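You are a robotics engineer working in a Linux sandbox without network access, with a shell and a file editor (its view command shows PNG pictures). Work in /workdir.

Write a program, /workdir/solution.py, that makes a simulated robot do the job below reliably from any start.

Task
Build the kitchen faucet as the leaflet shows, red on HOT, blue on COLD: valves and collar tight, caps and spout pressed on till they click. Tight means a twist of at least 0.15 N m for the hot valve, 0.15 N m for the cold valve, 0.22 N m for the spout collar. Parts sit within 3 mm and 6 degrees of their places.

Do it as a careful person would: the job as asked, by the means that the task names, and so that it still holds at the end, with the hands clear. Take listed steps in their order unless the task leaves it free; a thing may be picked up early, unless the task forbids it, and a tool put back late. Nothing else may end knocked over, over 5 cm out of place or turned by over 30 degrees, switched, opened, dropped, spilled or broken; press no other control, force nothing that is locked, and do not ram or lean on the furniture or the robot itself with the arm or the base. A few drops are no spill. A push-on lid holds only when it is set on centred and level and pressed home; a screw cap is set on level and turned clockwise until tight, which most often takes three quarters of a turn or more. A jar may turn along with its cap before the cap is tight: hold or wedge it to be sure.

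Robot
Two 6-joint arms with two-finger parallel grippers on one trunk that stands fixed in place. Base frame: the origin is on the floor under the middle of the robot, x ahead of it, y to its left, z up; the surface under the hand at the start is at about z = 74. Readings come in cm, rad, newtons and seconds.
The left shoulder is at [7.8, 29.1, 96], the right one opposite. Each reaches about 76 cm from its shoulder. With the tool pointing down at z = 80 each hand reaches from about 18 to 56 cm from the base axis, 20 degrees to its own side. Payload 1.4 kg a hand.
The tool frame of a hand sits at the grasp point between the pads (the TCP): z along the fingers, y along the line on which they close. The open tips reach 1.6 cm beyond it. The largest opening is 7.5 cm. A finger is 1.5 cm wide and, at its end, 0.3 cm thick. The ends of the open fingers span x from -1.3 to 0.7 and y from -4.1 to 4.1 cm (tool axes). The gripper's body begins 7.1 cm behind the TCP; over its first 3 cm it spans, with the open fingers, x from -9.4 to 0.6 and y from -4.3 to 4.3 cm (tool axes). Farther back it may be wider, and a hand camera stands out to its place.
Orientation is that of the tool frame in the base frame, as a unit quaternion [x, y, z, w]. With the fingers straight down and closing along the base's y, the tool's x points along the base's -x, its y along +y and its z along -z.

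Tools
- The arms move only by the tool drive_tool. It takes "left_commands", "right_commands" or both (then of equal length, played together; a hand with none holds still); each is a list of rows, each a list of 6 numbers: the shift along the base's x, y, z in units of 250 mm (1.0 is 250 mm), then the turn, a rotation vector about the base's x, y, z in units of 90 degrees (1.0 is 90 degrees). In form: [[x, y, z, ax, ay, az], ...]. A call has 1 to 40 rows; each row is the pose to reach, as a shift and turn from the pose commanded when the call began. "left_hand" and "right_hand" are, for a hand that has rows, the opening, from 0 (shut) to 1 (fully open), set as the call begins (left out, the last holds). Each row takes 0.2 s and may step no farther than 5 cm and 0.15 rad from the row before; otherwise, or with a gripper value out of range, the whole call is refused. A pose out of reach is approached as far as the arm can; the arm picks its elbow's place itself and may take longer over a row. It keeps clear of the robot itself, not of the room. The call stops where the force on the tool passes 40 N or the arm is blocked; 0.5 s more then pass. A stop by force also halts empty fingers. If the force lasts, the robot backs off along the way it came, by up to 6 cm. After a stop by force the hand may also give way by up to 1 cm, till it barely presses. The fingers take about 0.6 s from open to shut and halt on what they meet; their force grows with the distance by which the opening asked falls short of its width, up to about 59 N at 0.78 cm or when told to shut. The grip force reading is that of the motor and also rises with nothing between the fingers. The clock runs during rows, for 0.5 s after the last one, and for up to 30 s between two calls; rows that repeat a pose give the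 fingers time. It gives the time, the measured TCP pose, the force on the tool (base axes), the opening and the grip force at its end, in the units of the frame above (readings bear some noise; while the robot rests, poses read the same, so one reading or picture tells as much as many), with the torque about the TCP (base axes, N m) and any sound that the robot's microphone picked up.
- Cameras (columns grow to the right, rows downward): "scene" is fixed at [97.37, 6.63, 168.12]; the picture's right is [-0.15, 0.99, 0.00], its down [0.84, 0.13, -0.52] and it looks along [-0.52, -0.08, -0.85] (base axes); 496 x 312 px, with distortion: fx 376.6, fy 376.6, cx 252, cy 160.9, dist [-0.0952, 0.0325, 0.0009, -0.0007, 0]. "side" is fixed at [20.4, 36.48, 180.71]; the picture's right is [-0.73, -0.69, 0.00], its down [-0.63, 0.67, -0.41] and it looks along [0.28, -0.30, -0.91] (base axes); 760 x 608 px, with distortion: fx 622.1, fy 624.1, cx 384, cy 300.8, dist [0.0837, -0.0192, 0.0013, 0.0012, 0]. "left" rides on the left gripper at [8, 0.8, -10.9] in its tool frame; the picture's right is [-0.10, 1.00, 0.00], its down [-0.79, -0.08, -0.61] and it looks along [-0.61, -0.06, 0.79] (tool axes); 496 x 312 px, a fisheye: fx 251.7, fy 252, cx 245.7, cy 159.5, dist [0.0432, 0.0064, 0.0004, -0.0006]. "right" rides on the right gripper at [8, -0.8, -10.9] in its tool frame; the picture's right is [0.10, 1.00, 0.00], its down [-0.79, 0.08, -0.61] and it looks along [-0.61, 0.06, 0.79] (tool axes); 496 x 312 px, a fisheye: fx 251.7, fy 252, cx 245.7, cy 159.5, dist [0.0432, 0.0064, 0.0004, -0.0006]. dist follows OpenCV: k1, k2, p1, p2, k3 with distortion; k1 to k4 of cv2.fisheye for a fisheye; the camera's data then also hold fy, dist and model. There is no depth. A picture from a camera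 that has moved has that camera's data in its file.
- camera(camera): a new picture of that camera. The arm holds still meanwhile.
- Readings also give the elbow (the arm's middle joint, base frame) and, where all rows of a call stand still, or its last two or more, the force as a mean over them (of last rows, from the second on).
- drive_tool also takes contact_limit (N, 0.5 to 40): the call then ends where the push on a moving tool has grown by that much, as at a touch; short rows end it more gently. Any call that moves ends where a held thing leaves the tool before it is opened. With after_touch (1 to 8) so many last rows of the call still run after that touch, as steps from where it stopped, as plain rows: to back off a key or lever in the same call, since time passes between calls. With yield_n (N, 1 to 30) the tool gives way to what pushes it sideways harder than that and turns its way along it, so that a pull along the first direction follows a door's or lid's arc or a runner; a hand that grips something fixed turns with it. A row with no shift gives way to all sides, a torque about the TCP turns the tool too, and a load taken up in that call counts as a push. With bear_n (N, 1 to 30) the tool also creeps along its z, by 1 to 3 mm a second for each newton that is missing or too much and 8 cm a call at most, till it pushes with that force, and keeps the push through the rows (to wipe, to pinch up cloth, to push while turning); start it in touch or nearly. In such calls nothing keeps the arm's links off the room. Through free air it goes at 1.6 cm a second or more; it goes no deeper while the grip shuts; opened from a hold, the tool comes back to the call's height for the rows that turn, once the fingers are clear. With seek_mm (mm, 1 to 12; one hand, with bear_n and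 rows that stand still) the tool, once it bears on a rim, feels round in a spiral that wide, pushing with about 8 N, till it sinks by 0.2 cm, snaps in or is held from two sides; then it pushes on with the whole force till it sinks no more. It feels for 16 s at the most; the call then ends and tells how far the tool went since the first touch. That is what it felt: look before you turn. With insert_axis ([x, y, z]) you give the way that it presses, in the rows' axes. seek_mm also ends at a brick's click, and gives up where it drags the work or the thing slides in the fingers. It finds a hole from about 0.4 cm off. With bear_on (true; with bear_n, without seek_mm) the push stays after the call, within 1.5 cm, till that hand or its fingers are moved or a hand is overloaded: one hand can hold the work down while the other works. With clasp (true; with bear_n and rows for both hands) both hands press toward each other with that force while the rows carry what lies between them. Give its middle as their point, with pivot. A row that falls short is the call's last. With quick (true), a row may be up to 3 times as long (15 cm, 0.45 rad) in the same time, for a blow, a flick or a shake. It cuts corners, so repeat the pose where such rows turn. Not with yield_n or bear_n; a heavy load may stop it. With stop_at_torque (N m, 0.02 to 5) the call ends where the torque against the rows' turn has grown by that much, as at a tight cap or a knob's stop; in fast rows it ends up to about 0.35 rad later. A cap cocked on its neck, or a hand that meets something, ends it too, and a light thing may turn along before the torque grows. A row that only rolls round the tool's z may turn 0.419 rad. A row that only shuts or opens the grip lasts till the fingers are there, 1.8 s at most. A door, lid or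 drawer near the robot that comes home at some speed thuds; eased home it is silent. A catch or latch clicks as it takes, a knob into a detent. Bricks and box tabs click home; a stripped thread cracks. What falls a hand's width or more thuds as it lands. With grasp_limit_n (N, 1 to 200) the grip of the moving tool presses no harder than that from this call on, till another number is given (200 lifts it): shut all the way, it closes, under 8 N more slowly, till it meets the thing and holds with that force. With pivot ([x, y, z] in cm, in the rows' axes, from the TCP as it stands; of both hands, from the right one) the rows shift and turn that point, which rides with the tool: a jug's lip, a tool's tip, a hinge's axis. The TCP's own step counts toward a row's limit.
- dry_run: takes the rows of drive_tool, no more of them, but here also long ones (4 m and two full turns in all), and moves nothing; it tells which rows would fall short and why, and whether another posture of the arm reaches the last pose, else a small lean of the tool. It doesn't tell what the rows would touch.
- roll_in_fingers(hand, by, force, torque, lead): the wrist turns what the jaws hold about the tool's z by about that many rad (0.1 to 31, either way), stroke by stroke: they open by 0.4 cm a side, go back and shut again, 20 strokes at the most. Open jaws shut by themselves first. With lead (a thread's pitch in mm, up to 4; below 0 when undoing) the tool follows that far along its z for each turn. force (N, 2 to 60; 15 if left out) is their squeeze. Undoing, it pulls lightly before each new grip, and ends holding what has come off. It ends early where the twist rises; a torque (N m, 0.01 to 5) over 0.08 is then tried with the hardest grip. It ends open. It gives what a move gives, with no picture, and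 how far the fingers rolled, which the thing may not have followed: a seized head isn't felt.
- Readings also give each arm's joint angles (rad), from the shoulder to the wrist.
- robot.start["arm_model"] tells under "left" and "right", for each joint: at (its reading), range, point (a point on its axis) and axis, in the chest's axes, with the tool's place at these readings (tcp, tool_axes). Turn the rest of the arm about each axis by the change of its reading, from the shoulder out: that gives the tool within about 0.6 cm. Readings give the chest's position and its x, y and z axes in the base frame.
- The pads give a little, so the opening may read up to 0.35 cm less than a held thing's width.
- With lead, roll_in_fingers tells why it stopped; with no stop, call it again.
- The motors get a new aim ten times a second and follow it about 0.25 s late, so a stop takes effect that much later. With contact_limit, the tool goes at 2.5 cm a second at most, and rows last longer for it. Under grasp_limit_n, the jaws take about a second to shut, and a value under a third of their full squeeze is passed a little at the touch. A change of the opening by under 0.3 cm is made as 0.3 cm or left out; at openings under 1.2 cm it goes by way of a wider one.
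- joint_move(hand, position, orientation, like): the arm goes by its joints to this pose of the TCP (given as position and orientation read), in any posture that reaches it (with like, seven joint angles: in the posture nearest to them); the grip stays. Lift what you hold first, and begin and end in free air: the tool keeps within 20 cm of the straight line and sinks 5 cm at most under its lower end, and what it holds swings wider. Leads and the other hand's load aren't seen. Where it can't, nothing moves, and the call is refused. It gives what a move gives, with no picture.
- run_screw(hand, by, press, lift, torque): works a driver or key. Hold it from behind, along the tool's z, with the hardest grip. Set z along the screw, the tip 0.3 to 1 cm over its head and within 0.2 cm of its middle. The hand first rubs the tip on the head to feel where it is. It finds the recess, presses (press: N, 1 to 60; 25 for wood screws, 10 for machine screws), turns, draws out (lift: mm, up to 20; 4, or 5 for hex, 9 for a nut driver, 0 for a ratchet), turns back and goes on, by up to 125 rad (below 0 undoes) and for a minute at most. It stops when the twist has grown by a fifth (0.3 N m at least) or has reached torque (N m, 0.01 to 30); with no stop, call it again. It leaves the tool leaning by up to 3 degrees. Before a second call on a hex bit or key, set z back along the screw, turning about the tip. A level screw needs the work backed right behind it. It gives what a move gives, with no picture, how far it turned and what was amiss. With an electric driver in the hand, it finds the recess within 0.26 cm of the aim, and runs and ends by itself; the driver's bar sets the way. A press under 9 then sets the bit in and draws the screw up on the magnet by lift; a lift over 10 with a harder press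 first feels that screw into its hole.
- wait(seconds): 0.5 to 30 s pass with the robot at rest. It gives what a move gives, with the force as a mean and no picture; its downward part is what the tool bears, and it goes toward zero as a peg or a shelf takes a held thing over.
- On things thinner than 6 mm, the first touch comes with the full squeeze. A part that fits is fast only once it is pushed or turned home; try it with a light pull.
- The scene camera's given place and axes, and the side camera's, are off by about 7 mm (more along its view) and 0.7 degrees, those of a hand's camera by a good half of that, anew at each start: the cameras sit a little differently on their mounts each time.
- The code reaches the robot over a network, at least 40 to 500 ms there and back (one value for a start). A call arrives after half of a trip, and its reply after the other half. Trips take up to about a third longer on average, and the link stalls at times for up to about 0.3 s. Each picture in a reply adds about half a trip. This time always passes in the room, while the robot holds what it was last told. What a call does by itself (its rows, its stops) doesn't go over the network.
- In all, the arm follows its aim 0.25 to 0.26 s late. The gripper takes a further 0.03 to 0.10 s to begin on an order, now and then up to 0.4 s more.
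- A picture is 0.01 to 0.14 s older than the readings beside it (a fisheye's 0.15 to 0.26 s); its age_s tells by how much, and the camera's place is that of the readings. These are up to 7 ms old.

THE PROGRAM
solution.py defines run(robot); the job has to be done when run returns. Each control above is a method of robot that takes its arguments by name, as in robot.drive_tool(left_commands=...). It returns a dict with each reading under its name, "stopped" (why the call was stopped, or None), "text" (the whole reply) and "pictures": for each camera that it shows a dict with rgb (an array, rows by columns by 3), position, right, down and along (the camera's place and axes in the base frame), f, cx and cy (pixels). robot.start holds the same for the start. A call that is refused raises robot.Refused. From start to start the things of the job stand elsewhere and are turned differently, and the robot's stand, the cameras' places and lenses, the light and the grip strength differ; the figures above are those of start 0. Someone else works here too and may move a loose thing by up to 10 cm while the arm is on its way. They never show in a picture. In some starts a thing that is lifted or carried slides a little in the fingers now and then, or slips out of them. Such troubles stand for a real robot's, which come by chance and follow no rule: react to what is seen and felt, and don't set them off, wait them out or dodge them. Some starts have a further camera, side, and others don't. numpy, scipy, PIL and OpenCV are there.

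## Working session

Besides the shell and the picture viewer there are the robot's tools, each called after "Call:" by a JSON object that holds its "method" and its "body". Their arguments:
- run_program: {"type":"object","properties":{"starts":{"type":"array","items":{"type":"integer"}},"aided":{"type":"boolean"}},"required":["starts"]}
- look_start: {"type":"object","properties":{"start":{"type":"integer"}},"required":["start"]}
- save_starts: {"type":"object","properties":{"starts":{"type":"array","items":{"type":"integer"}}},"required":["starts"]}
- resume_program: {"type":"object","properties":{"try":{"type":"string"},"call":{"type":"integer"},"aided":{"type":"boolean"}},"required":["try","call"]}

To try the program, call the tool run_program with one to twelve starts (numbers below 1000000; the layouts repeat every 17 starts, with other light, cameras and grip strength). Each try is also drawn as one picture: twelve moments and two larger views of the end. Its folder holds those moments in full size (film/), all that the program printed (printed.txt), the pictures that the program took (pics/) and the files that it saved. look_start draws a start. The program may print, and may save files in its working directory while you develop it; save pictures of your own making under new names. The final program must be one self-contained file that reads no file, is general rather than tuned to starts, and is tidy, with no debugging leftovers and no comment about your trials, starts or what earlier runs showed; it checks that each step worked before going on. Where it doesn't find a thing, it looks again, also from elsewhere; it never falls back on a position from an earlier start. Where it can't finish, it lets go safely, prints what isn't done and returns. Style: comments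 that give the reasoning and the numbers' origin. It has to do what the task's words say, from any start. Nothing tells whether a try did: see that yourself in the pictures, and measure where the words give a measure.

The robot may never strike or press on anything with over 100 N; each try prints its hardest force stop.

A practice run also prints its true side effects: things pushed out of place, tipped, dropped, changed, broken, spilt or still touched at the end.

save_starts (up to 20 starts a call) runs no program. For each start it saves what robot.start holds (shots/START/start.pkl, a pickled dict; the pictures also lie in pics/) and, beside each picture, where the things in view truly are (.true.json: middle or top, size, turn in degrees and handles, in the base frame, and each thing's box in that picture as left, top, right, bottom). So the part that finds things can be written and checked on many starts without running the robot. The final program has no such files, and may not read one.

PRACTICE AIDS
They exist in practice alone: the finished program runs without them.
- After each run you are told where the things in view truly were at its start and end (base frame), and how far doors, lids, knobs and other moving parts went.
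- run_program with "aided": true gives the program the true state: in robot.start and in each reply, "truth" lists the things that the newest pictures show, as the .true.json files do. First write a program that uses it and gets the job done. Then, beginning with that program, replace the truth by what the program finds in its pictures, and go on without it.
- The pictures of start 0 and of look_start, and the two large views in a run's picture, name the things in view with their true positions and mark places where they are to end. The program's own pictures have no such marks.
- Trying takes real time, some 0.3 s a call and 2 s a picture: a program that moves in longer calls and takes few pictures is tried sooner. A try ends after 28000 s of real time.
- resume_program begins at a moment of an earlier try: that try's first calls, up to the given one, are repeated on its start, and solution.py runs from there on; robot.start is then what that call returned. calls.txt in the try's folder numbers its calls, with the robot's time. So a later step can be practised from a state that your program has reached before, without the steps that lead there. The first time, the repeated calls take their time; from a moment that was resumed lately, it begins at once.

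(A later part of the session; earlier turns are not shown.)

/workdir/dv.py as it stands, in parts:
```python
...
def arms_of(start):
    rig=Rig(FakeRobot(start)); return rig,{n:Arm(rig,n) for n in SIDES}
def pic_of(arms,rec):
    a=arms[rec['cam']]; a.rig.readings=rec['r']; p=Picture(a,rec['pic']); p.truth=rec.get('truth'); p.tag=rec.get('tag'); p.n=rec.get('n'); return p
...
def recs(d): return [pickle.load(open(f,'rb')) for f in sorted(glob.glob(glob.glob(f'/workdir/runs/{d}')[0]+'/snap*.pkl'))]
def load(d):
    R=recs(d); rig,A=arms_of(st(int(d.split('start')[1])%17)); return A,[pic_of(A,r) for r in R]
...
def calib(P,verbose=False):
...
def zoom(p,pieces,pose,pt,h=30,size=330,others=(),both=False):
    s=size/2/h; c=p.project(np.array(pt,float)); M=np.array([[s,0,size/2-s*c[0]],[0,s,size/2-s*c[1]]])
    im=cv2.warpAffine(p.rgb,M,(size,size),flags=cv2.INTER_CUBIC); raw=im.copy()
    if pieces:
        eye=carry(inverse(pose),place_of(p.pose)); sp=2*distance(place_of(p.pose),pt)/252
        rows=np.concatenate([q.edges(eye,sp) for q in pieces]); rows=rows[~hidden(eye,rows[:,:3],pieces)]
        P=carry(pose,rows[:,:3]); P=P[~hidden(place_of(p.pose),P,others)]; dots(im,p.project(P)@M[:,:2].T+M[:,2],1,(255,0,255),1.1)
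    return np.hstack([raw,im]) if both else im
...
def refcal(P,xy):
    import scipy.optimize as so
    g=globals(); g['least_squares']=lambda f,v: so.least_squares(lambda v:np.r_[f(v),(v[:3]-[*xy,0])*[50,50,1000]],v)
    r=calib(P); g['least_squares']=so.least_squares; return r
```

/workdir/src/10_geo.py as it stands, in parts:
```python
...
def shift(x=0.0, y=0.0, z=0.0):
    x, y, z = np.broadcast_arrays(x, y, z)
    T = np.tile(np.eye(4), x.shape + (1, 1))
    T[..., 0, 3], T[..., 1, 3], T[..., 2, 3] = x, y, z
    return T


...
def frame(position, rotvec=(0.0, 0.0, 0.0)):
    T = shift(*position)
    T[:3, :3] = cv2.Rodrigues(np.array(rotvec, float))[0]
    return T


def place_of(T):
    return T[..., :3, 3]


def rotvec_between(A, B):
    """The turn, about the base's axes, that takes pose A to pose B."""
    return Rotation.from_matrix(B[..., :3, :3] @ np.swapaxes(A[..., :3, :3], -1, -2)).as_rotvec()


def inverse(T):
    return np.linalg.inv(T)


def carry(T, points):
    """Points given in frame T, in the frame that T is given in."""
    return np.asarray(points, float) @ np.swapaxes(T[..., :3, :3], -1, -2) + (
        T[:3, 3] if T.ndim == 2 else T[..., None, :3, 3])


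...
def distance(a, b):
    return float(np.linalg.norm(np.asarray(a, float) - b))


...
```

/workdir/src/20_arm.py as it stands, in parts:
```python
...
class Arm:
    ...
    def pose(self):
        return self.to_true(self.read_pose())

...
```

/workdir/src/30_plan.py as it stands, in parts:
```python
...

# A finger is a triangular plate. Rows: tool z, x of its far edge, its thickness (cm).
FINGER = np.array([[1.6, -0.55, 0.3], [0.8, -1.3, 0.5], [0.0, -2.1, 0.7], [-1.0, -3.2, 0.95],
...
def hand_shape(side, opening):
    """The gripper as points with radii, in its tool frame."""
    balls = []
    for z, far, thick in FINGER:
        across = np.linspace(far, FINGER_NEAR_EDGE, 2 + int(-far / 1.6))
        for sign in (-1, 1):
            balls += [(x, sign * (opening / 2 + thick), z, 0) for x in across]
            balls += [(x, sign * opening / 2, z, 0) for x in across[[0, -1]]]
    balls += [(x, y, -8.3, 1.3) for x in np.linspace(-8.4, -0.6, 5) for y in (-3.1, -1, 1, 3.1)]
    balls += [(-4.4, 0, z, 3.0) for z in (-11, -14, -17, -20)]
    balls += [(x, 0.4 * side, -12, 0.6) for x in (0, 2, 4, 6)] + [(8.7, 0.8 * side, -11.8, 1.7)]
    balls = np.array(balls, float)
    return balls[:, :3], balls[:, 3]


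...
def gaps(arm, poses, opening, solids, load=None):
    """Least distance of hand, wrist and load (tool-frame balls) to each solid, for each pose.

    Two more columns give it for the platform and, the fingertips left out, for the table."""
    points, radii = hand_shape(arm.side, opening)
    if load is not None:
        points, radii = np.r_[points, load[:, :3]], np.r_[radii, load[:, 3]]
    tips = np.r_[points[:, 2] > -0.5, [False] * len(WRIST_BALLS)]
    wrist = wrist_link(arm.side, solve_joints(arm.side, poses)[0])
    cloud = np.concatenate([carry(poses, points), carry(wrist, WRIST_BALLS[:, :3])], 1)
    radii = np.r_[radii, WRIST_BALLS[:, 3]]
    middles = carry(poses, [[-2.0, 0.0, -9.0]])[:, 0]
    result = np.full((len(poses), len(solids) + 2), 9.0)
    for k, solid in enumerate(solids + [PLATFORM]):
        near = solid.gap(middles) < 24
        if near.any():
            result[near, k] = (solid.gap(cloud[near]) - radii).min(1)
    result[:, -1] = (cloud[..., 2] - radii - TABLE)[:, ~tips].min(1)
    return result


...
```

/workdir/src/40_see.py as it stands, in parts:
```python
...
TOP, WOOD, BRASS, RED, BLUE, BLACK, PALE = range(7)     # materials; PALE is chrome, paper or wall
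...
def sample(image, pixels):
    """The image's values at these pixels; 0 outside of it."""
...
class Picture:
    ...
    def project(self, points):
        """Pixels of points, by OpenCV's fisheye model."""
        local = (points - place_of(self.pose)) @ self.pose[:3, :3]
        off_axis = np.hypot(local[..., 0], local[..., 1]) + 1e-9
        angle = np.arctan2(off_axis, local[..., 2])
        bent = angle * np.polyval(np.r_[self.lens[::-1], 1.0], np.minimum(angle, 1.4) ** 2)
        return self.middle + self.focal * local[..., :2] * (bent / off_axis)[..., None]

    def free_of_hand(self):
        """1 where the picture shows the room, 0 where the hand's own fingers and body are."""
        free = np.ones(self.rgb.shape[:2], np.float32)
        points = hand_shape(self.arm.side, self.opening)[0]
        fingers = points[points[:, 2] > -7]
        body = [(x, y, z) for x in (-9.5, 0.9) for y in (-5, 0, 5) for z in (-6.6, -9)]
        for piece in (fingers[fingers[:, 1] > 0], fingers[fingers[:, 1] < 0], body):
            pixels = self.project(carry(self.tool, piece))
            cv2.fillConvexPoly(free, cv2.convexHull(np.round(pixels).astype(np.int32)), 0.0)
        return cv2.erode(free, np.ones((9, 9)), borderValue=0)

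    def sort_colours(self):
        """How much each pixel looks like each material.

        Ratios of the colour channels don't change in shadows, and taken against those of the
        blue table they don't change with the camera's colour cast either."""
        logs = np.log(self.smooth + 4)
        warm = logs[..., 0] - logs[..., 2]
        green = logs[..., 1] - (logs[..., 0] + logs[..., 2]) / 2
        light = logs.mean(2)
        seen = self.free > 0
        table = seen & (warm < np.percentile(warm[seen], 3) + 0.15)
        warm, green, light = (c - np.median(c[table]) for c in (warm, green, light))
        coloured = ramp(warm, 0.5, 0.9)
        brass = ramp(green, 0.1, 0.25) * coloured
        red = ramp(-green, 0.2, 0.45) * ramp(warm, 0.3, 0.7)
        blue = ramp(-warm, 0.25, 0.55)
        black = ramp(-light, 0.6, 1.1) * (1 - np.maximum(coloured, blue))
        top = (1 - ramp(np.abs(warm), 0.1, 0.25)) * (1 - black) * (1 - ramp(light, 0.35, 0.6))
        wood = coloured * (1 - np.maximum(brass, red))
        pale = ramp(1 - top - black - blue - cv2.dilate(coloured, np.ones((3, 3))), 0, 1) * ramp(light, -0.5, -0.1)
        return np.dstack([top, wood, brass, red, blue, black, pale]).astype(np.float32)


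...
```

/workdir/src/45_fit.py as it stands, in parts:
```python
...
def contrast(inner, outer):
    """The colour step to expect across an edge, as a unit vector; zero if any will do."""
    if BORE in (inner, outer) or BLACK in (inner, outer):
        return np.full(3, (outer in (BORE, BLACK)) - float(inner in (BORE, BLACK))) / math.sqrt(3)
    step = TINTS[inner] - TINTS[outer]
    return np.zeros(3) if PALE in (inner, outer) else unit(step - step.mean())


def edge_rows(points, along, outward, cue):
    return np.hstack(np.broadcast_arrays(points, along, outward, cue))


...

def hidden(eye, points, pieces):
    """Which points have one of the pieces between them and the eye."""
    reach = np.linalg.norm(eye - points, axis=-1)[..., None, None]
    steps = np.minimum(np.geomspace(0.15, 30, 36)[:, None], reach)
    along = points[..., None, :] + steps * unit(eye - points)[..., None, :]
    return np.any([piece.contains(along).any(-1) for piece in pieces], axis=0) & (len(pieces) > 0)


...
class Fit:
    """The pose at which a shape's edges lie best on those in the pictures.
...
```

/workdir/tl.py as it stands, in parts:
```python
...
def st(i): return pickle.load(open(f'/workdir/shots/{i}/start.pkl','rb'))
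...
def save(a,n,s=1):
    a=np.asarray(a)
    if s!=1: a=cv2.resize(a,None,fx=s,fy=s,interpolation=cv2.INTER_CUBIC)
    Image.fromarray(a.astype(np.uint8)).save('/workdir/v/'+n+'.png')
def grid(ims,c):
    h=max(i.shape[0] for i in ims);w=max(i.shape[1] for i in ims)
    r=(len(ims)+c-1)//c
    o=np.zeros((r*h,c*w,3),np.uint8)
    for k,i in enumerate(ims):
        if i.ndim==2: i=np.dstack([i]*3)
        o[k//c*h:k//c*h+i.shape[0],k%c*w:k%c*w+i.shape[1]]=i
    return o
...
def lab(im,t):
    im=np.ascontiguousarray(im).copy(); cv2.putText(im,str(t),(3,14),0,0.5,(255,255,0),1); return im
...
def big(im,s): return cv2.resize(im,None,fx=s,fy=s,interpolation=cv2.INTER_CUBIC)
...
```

```bash
cd /workdir; python3 - <<'E'
import re
s=open('src/30_plan.py').read()
a=s.index("# A finger is a triangular plate."); b=s.index("    balls += [(x, y, -8.3, 1.3)")
s=s[:a]+'''# A finger is a triangular plate, as the hand's own camera shows it. Rows: tool z, x of its far
# edge, and how far its inner and its outer face lie beyond the pad (cm).
FINGER = np.array([[1.57, -0.41, 0.0, 0.27], [0.6, -1.26, 0.0, 0.45], [-0.45, -2.23, 0.04, 0.65],
                   [-1.2, -2.93, 0.09, 0.79], [-2.7, -4.33, 0.2, 1.44], [-4.5, -7.5, 0.3, 2.22],
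                   [-5.3, -10.0, 0.3, 2.42], [-6.2, -10.0, 0.3, 2.43]])
FINGER_NEAR_EDGE = 0.67
TIP = FINGER[0, 0]


def hand_shape(side, opening):
    """The gripper as points with radii, in its tool frame."""
    balls = []
    for z, far, _, thick in FINGER:
        across = np.linspace(far, FINGER_NEAR_EDGE, 2 + int(-far / 1.6))
        for sign in (-1, 1):
            balls += [(x, sign * (opening / 2 + thick), z, 0) for x in across]
            balls += [(x, sign * opening / 2, z, 0) for x in across[[0, -1]]]
'''+s[b:]
s=s.replace("tips = np.r_[points[:, 2] > -0.5,","tips = np.r_[points[:, 2] > -0.6,")
open('src/30_plan.py','w').write(s)

s=open('src/40_see.py').read()
a=s.index("        free = np.ones(self.rgb.shape[:2], np.float32)"); b=s.index("    def sort_colours")
s=s[:a]+'''        free = np.ones(self.rgb.shape[:2], np.float32)
        body = [(FINGER_NEAR_EDGE, y, -6.0) for y in np.linspace(-7, 7, 8)] + [(6, 7, -9), (6, -7, -9)]
        for piece in Fingers(self.opening).outlines + [body]:
            pixels = self.project(carry(self.tool, piece))
            cv2.fillPoly(free, [np.round(pixels).astype(np.int32)], 0.0)
        return cv2.erode(free, np.ones((5, 5)), borderValue=0)

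'''+s[b:]
open('src/40_see.py','w').write(s)

s=open('src/45_fit.py').read()
a=s.index("def hidden(eye")
s=s[:a]+'''class Fingers:
    """A hand's two fingers at this opening, with the body behind them."""

    def __init__(self, opening, pose=np.eye(4)):
        self.opening, self.pose = opening, pose
        z, far, inner, outer = FINGER.T
        outline = np.r_[np.c_[far, inner, z][::-1], np.c_[0 * z + FINGER_NEAR_EDGE, outer, z]]
        self.outlines = [(outline + [0, opening / 2, 0]) * [1, sign, 1] for sign in (1, -1)]

    def contains(self, points):
        x, y, z = np.moveaxis((points - place_of(self.pose)) @ self.pose[:3, :3], -1, 0)
        far, outer = (np.interp(-z, -FINGER[:, 0], FINGER[:, k]) for k in (1, 3))
        inner = np.where(z > FINGER[-1, 0], self.opening / 2, 0)
        return ((z < TIP + 0.1) & (z > -22) & (x > far - 0.1) & (x < FINGER_NEAR_EDGE + 0.1)
                & (np.abs(y) > inner) & (np.abs(y) < self.opening / 2 + outer + 0.3))

    def edges(self, eye, spacing):
        """Their outline as the hand's own camera sees it."""
        rows = []
        for sign, outline in zip((1, -1), self.outlines):
            for start, end in zip(outline[3:], outline[4:]):
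                count = math.ceil(distance(start, end) / spacing)
                points = start + (np.arange(count)[:, None] + 0.5) / count * (end - start)
                rows.append(edge_rows(points, end - start, sign * np.cross(end - start, eye - start), contrast(BLACK, TOP)))
        return np.concatenate(rows)


'''+s[a:]
open('src/45_fit.py','w').write(s)
E
python3 - <<'E'
from dv import *
V,Es=pickle.load(open('v/fing2.pkl','rb')); k=0; R=[]
for i in range(12):
    A,P=load(f'018_start{i}')
    for h in A:
        a=A[h]; ps=[p for p in P if p.arm is a and p.tag=='table']; m=copy.copy(ps[0]); m.smooth=np.median([p.smooth for p in ps],axis=0); m.free=np.ones_like(m.free)
        f=Fingers(7.5); f.contains=lambda x:np.zeros(x.shape[:-1],bool)
        F=Fit([f],m.tool,m.pose,(.25,.25,.45),.008,[m]); M=inverse(F.pose)@m.pose
        M2=a.given_mount@frame(Es[k,:3],np.radians(Es[k,3:])); k+=1
        R.append(np.r_[place_of(inverse(M)@shift(z=1))@M2[:3,:3].T+place_of(M2)-[0,0,1],np.degrees(rotvec_between(M,M2)),F.support,F.count])
print(np.array(R)[:8]); print(np.mean(R,0),np.std(R,0))
E
```

```text
/workdir/src/45_fit.py:194: RuntimeWarning: divide by zero encountered in scalar divide
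  wide = np.clip(2.5 * (spread[:3].max() + 2 * spread[3:5].max()) * pictures[0].focal[0] / nearest, 3, 14)
/workdir/src/45_fit.py:124: RuntimeWarning: divide by zero encountered in scalar divide
  count = math.ceil(distance(start, end) / spacing)
Traceback (most recent call last):
  File "<stdin>", line 8, in <module>
  File "/workdir/src/45_fit.py", line 198, in __init__
    found = [edges_near(p, pieces, self.pose, self.pivot, width, others) for p in pictures]
             ~~~~~~~~~~^^^^^^^^^^^^^^^^^^^^^^^^^^^^^^^^^^^^^^^^^^^^^^^^^
  File "/workdir/src/45_fit.py", line 144, in edges_near
    rows = np.concatenate([piece.edges(local_eye, spacing) for piece in pieces])
                           ~~~~~~~~~~~^^^^^^^^^^^^^^^^^^^^
  File "/workdir/src/45_fit.py", line 124, in edges
    count = math.ceil(distance(start, end) / spacing)
OverflowError: cannot convert float infinity to integer
```

```bash
cd /workdir; cat > dev/t1.py <<'E'
from dv import *
V,Es=pickle.load(open('v/fing2.pkl','rb')); k=0; R=[]
for i in range(12):
    A,P=load(f'018_start{i}')
    for h in A:
        a=A[h]; ps=[p for p in P if p.arm is a and p.tag=='table']; m=copy.copy(ps[0]); m.smooth=np.median([p.smooth for p in ps],axis=0); m.free=np.ones_like(m.free)
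        f=Fingers(7.5); f.contains=lambda x:np.zeros(x.shape[:-1],bool)
        F=Fit([f],m.tool,m.pose@shift(z=11),(.25,.25,.45),.008,[m]); M=inverse(F.pose)@m.pose
        M2=a.given_mount@frame(Es[k,:3],np.radians(Es[k,3:])); k+=1
        R.append(np.r_[place_of(inverse(M)@shift(z=1))@M2[:3,:3].T+place_of(M2)-[0,0,1],np.degrees(rotvec_between(M,M2)),F.support,F.count])
print(np.array(R)[:8]); print(np.mean(R,0),np.std(R,0))
E
python3 - < dev/t1.py
```

```text
[[ -0.41   0.9    0.44   0.38   0.43   0.02   0.09 230.  ]
 [ -0.1   -0.24   0.22   0.21  -0.26   0.14   0.04 236.  ]
 [  0.06  -0.15  -0.13  -0.12   0.18   0.04   0.05 254.  ]
 [ -0.04   0.38   0.37  -0.99  -0.05  -0.2    0.07 236.  ]
 [ -0.02  -0.26   0.13   0.55  -0.5    0.34   0.08 252.  ]
 [  0.55  -0.17   0.     0.41  -0.32  -0.02   0.06 254.  ]
 [  0.01  -0.17   0.19   0.14   0.26   0.32   0.05 238.  ]
 [  0.33   0.17  -0.41  -0.26  -0.09  -0.28   0.03 238.  ]]
[ -0.04  -0.04   0.09  -0.02   0.03   0.     0.06 238.92] [0.38 0.37 0.42 0.47 0.27 0.28 0.03 8.33]
```

```bash
cd /workdir; sed -i 's/sign \* np.cross(end - start, eye - start)/sign * np.cross(eye - start, end - start)/' src/45_fit.py; python3 - < dev/t1.py
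```

```text
[[  0.03   0.07  -0.02   0.36   0.6    0.09   0.85 240.  ]
 [  0.02   0.09  -0.02   0.21   0.41   0.3    0.87 238.  ]
 [  0.01   0.05   0.02   0.1    0.44  -0.33   0.85 252.  ]
 [  0.     0.08   0.04  -0.08   0.53  -0.08   0.86 238.  ]
 [  0.     0.08  -0.02   0.24   0.2    0.14   0.85 254.  ]
 [  0.01   0.1   -0.02   0.34   0.17   0.53   0.85 242.  ]
 [  0.01   0.07  -0.02   0.16   0.27  -0.04   0.85 240.  ]
 [  0.     0.08  -0.01   0.03   0.25   0.07   0.85 230.  ]]
[  0.01   0.08  -0.     0.12   0.4    0.02   0.85 241.33] [0.01 0.01 0.02 0.14 0.13 0.21 0.01 9.67]
```

```bash
cd /workdir; ls runs/ | tr '\n' ' '; python3 - <<'E'
from dv import *
for d in ('016_start8','017_start8'):
    R=recs(d); print(d,[(r['n'],r['cam'],r['tag']) for r in R])
E
cat dev/f7.py | head -50
```

```text
002_start4 003_start0 004_start0 005_start8 006_start0 006_start3 006_start5 007_start4 008_start8 009_start0 010_start8 011_start8 012_start8 013_start8 014_start8 015_start8 016_start8 017_start8 018_start0 018_start1 018_start10 018_start11 018_start2 018_start3 018_start4 018_start5 018_start6 018_start7 018_start8 018_start9 016_start8 [(3, 'right', 'pre'), (9, 'right', 'shut'), (17, 'right', 'over'), (43, 'right', 'in'), (46, 'right', 'off'), (50, 'left', 'pre'), (55, 'left', 'shut'), (64, 'left', 'in'), (67, 'left', 'off'), (69, 'left', 'pre'), (76, 'left', 'shut'), (87, 'left', 'over'), (201, 'left', 'collar'), (204, 'right', 'pre'), (211, 'right', 'shut'), (218, 'right', 'over'), (220, 'left', 'look'), (222, 'left', 'look'), (227, 'left', 'look'), (296, 'left', 'in'), (297, 'right', 'in'), (300, 'right', 'off')]
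017_start8 [(13, 'right', '3.4'), (15, 'right', '3.1'), (17, 'right', '2.8'), (25, 'right', 'over'), (27, 'right', '3.1'), (67, 'right', 'in'), (70, 'right', 'off'), (73, 'left', 'pre'), (79, 'left', 'shut'), (89, 'left', 'over'), (102, 'left', 'in'), (105, 'left', 'off'), (107, 'left', 'pre'), (115, 'left', 'shut'), (174, 'left', 'in'), (177, 'left', 'off'), (188, 'left', 'pre'), (196, 'left', 'shut'), (208, 'left', 'over'), (260, 'left', 'in'), (263, 'left', 'off'), (266, 'right', 'pre'), (272, 'right', 'shut'), (285, 'right', 'over'), (348, 'right', 'in'), (351, 'right', 'off'), (353, 'right', 'pre'), (361, 'right', 'shut'), (372, 'right', 'over'), (426, 'right', 'in'), (429, 'right', 'off')]
def touch(b,a,n):
    for i in range(6):
        a.nudge([0,0,-.2],step=.1); b.rep(a,'touch',n)
        if a.reading('force')[2]>3: break
def run(robot):
    b=XB(robot); a=b.R; b.park(b.L)
    n='spout seal'; t=b.find(n); T,T2=b.plan(a,t,FAU@shift(z=80.6),.3,(0,1.4),4.8,[15,20,25])
    b.go(a,raised(T,6),opening=4.6); a.drive(raised(T,.4)); a.settle(raised(T,.4)); touch(b,a,n); a.nudge([0,0,a.pose[2,3]-a.to_true(a.aim)[2,3]+.05]); b.rep(a,'back',n)
    for w in(3.4,3.1,2.8): a.hold_still(3,opening=w); b.rep(a,'shut',n); b.snap('right',str(w))
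    a.nudge([0,0,3]); b.rep(a,'up',n); b.go(a,raised(T2,3),skip=b.find(n)); a.drive(raised(T2,.5)); b.servo(a,n,FAU); b.rep(a,'over',n); b.snap('right','over')
    a.hold_still(3,opening=3.1); b.rep(a,'3.1',n); b.snap('right','3.1')
    tol(b,a,n,FAU,[(0,0),(.15,0),(0,.15)],1.4,0)
    down(b,a,n,3,.5,6); leave(b,a,n,4.6); b.park(a); a=b.L
    n='jumper washer'; put(b,a,n,[23.4,30.3],HOT,80.3,2.0,(0,1.0),2.6,40,pref=15)
    tol(b,a,n,HOT,[(0,0),(.1,0),(0,.2),(-.2,0),(0,-.3)],1.3,0); down(b,a,n,2,.5,6); leave(b,a,n,1.6)
    n='hot valve'
    for tr in range(2):
        t=b.find(n); T,T2=b.plan(a,t,HOT@shift(z=80.3),5.3,(-.3,.6),2.6,np.arange(-80,81,5))
        if b.pick(a,t,T,2.6,60): break
    a.nudge([0,0,8]); b.go(a,raised(T2,5),skip=b.find(n)); a.drive(raised(T2,1.7)); a.settle(raised(T2,1.7)); b.servo(a,n,HOT); b.rep(a,'servo',n)
    tol(b,a,n,HOT,[(0,0),(.1,0),(0,.2),(-.2,0),(0,-.3)],2.2,0); down(b,a,n,6,.5,5); leave(b,a,n,2.5)
    b.go(a,HOT@shift(z=90)@pointing(.7,.25),opening=4.2); screw(b,a,n,HOT,81.5,4.2,.7)
    n='valve shroud'; put(b,a,n,[25,18],HOT,86.2,1.9,(0,.8),5.8,40); down(b,a,n,1,3.8)
    tol(b,a,n,HOT,[(.1,0),(0,.2),(-.3,0),(0,-.4)],3.4,0); down(b,a,n,1,3); down(b,a,n,5); leave(b,a,n,5.5); b.park(a); a=b.R
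    n='cross handle'; put(b,a,n,[25,-31],HOT,86.2,.8,(0,.9),7.5,60,azs=np.arange(0,360,90),pref=15)
    tol(b,a,n,HOT,[(0,0),(.1,0),(0,.2),(-.2,0),(0,-.3)],1.5,0); down(b,a,n,8,.5,6); leave(b,a,n,7.5)
    n='hot index cap'; put(b,a,n,[21,-10],HOT,86.2,.75,(0,1.0),3.4,60)
    tol(b,a,n,HOT,[(0,0),(.1,0),(0,.2),(-.2,0),(0,-.3)],1.1,0);down(b,a,n,12,.4,15); leave(b,a,n,3.4)
```

```bash
cd /workdir; python3 - <<'E'
from dv import *
R=recs('016_start8'); R2=recs('017_start8')
ims=[lab(big(r['pic']['rgb'][:250,80:410],1.5),f"{r['n']} {r['tag']}") for r in R if r['n'] in(204,211,218,220,222,227,296,300)]
ims+=[lab(big(r['pic']['rgb'][:250,80:410],1.5),f"{r['n']} {r['tag']}") for r in R2 if r['n'] in(17,25,89,105,208,285,372,429)]
save(grid(ims,4),'g1')
E
```

```text
(no output)
```

View /workdir/v/g1.png

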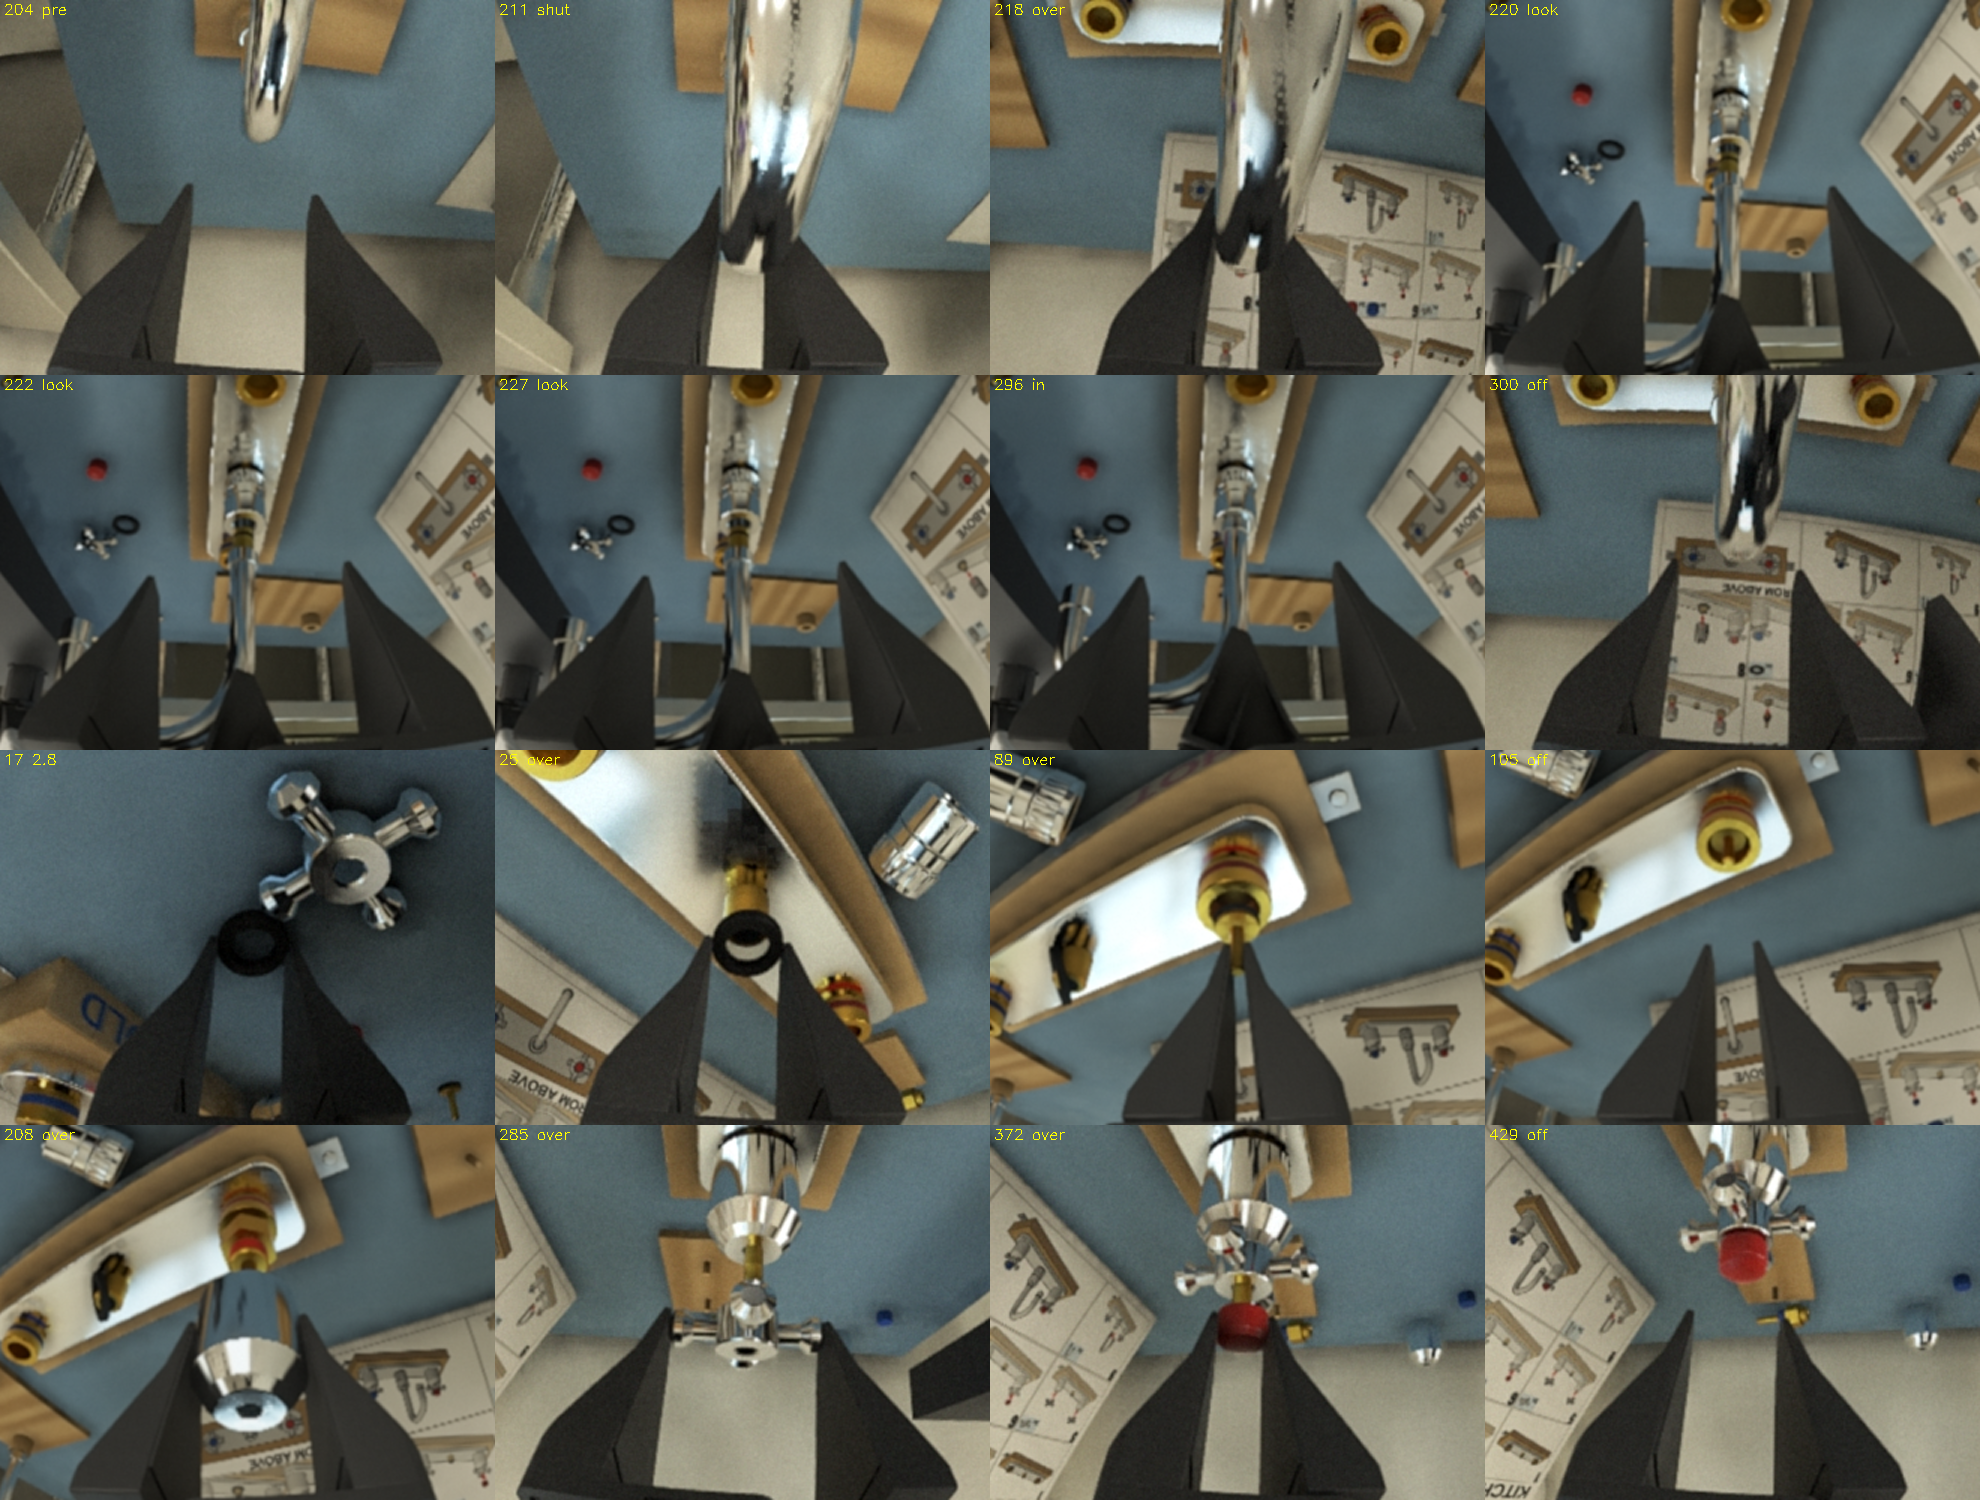

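```bash
cd /workdir; cat dev/prof.py | head -30; python3 - <<'E'
from dv import *
R=recs('016_start8'); rig,A=arms_of(st(8)); e=pickle.load(open('v/e8.pkl','rb'))
for h in A: A[h].errors=e[h] if isinstance(e,dict) else e[1][h]
P=[pic_of(A,r) for r in R if r['n'] in(220,296)]
print([t for t in P[0].truth if 'swan' in t['name']])
ims=[]
for p in P:
    t=[t for t in p.truth if 'spout collar' in t['name']][0]; c=np.array(t['centre'])
    ims.append(zoom(p,None,None,c+[0,0,3],h=35,size=600))
A,P=load('018_start10'); P=[p for p in P if p.n in(4,17)]
for p in P:
    t=[t for t in p.truth if 'swan' in t['name']][0]; c=np.array(t['centre']); print(t)
    ims.append(zoom(p,None,None,c,h=70,size=600))
save(grid(ims,2),'g1')
E
```

```text
from dv import *
def build(name,O):
    if name=='cross handle':
        hub=O[0]; half=O[1]; bar=[(0,-half[-1][1],PALE)]+[(r,-z,m) for r,z,m in half[::-1]]+half+[(0,half[-1][1],PALE)]
        return [Lathe(hub)]+[Lathe(bar,shift(z=.8)@spin(a,math.pi/2)) for a in(X,Y)]
    o=[Lathe(x) for x in O]
    if 'valve' in name and 'shroud' not in name:
        a=np.arange(6)*math.pi/3; o.append(Prism(1.5*np.c_[np.cos(a),np.sin(a)],O[0][-1][1],O[1][0][1],BRASS))
    return o
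p_=PALE;b_=BRASS
OUT={'valve shroud':[[(1.9,0,p_),(2.1,0,p_),(2.1,3.6,p_),(1.6,4.6,p_),(1.2,5.2,p_),(.45,5.2,p_),(.45,4.9,p_)]],
'spout collar':[[(.95,1,BORE),(.95,0,p_),(1.55,0,p_),(1.7,.15,p_),(1.7,1.5,p_),(1.62,1.65,p_),(1.62,2.4,p_),(1.62,4.65,p_),(1.47,4.8,p_),(.9,4.8,BORE),(.9,3.8,p_)]],
'cross handle':[[(.42,.3,p_),(.42,0,p_),(1.1,0,p_),(1.1,1.6,p_),(.42,1.6,p_),(.42,1.3,p_)],[(.4,2.0,p_),(.62,2.35,p_),(.62,2.7,p_),(.3,3.0,p_)]],
'hot valve':[[(0,0,b_),(.9,0,b_),(.9,.8,b_)],[(1.05,2.4,b_),(1.05,2.7,RED),(1.05,3.3,b_),(1.05,3.6,b_),(.9,3.7,b_),(.4,3.7,b_),(.4,6.7,b_),(0,6.7,b_)]],
'jumper washer':[[(0,0,BLACK),(.95,0,BLACK),(.95,.35,b_),(.95,.55,b_),(.25,.55,b_),(.25,2.8,b_),(0,2.8,b_)]],
'hot index cap':[[(0,0,RED),(1,0,RED),(1,1.4,RED),(0,1.5,RED)]],
'spout seal':[[(1.05,.25,BLACK),(1.05,0,BLACK),(1.7,0,BLACK),(1.7,.5,BLACK),(1.05,.5,BLACK),(1.05,.25,BLACK)]]}
def cases(name,C,n=10,dmax=27):
    L=[]
    for p in C:
        for t in p.truth or []:
            if t['name']==name:
                uv=p.project(np.array(t['centre'])); d=distance(t['centre'],place_of(p.pose))
                if 30<uv[0]<466 and 25<uv[1]<200 and sample(p.free,uv[None]+[[0,0],[8,0],[-8,0]]).min()>0 and t['centre'][2]<78 and d<dmax and p.tag not in('shut','in','over'): L.append((d,p,t))
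    L.sort(key=lambda x:x[0]); K=[]
    for d,p,t in L:
        if all(distance(place_of(p.pose),place_of(q.pose))>2 or t!=u for _,q,u in K): K.append((d,p,t))
    return K[:n]
def first_fit(pcs,p,t):
    L=t['size'][2]; c=np.array(t['centre'])
[{'name': 'swan neck spout', 'centre': [32.8, 4.9, 92.7], 'size': [2.2, 13.2, 17.1], 'yaw': -90.0, 'tilt': 1, 'foot_top_z': [84.1, 101.4]}]
{'name': 'swan neck spout', 'centre': [57.6, -24.9, 83.5], 'size': [2.2, 13.2, 17.1], 'yaw': -86.0, 'tilt': 1, 'foot_top_z': [74.8, 92.2]}
{'name': 'swan neck spout', 'centre': [57.6, -24.9, 83.5], 'size': [2.2, 13.2, 17.1], 'yaw': -86.0, 'tilt': 1, 'foot_top_z': [74.8, 92.2]}
```

View /workdir/v/g1.png

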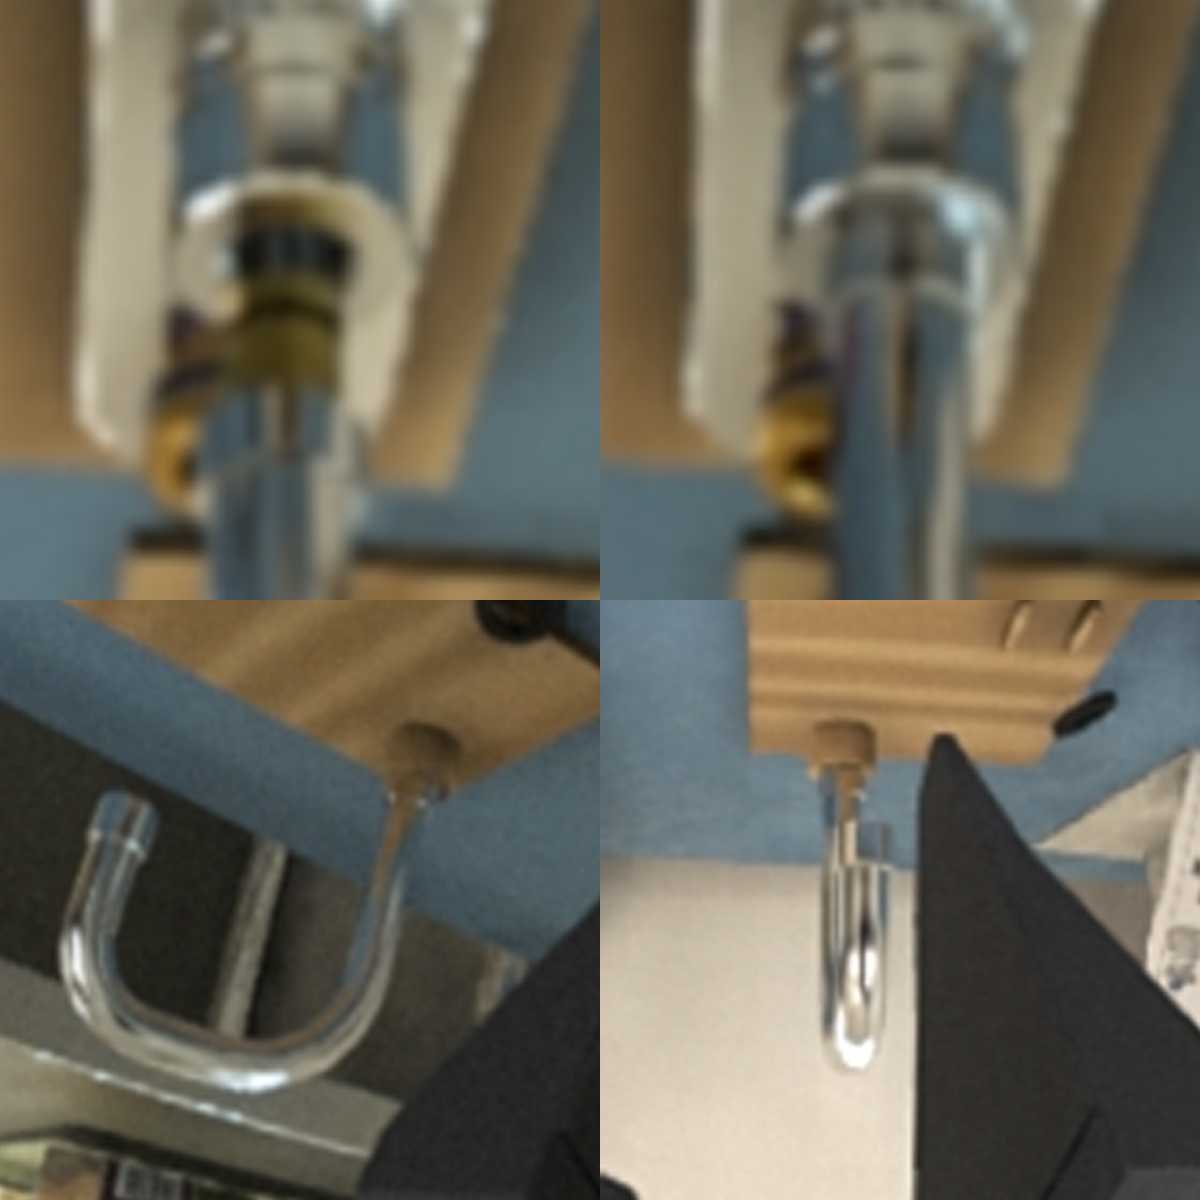

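```bash
cd /workdir; cat > dev/t2.py <<'E'
from dv import *
FXY={}; ims=[]; CAL={}
for i in range(12):
    A,P=load(f'018_start{i}'); FA,mis=calib(P); xy=np.round((FA[:2,3]-[38.5,0])/5)*5+[38.5,0]; FA,mis=refcal(P,xy); FXY[i]=xy; CAL[i]={h:A[h].errors for h in A}
    print(i,xy,np.median(mis).round(1),len(mis))
    x,y=np.meshgrid(np.arange(45,-40,-.25),np.arange(62,-62,-.25),indexing='ij'); Q=np.dstack([x+xy[0],y+xy[1],0*x+74.5]); num=den=0
    for p in P:
        uv=p.project(Q); w=sample(p.free,uv)*(30/np.linalg.norm(Q-place_of(p.pose),axis=-1))**8; num=num+sample(p.smooth,uv)*w[...,None]; den=den+w
    im=(num/(den[...,None]+1e-6)).astype(np.uint8)
    for v in range(-60,61,10): im[:6,int((62-v)*4)]=255; im[-6:,int((62-v)*4)]=255
    for v in range(-30,41,10): im[int((45-v)*4),:6]=255; im[int((45-v)*4),-6:]=255
    ims.append(lab(im,i))
pickle.dump((FXY,CAL),open('v/ref.pkl','wb')); save(grid(ims,4),'g1')
E
time python3 - < dev/t2.py
```

```text
0 [53.5  0. ] 1.4 25
1 [48.5  0. ] 1.0 17
2 [38.5 -5. ] 0.8 24
3 [43.5 -5. ] 1.2 25
4 [43.5  5. ] 1.3 23
5 [53.5 -5. ] 1.1 12
6 [53.5  5. ] 1.1 22
7 [43.5 -5. ] 1.2 25
8 [38.5  5. ] 1.0 23
9 [53.5  5. ] 1.2 14
10 [48.5  5. ] 0.7 23
11 [53.5  0. ] 1.2 22
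real	4m5.226s
user	3m53.085s
sys	0m1.993s
```

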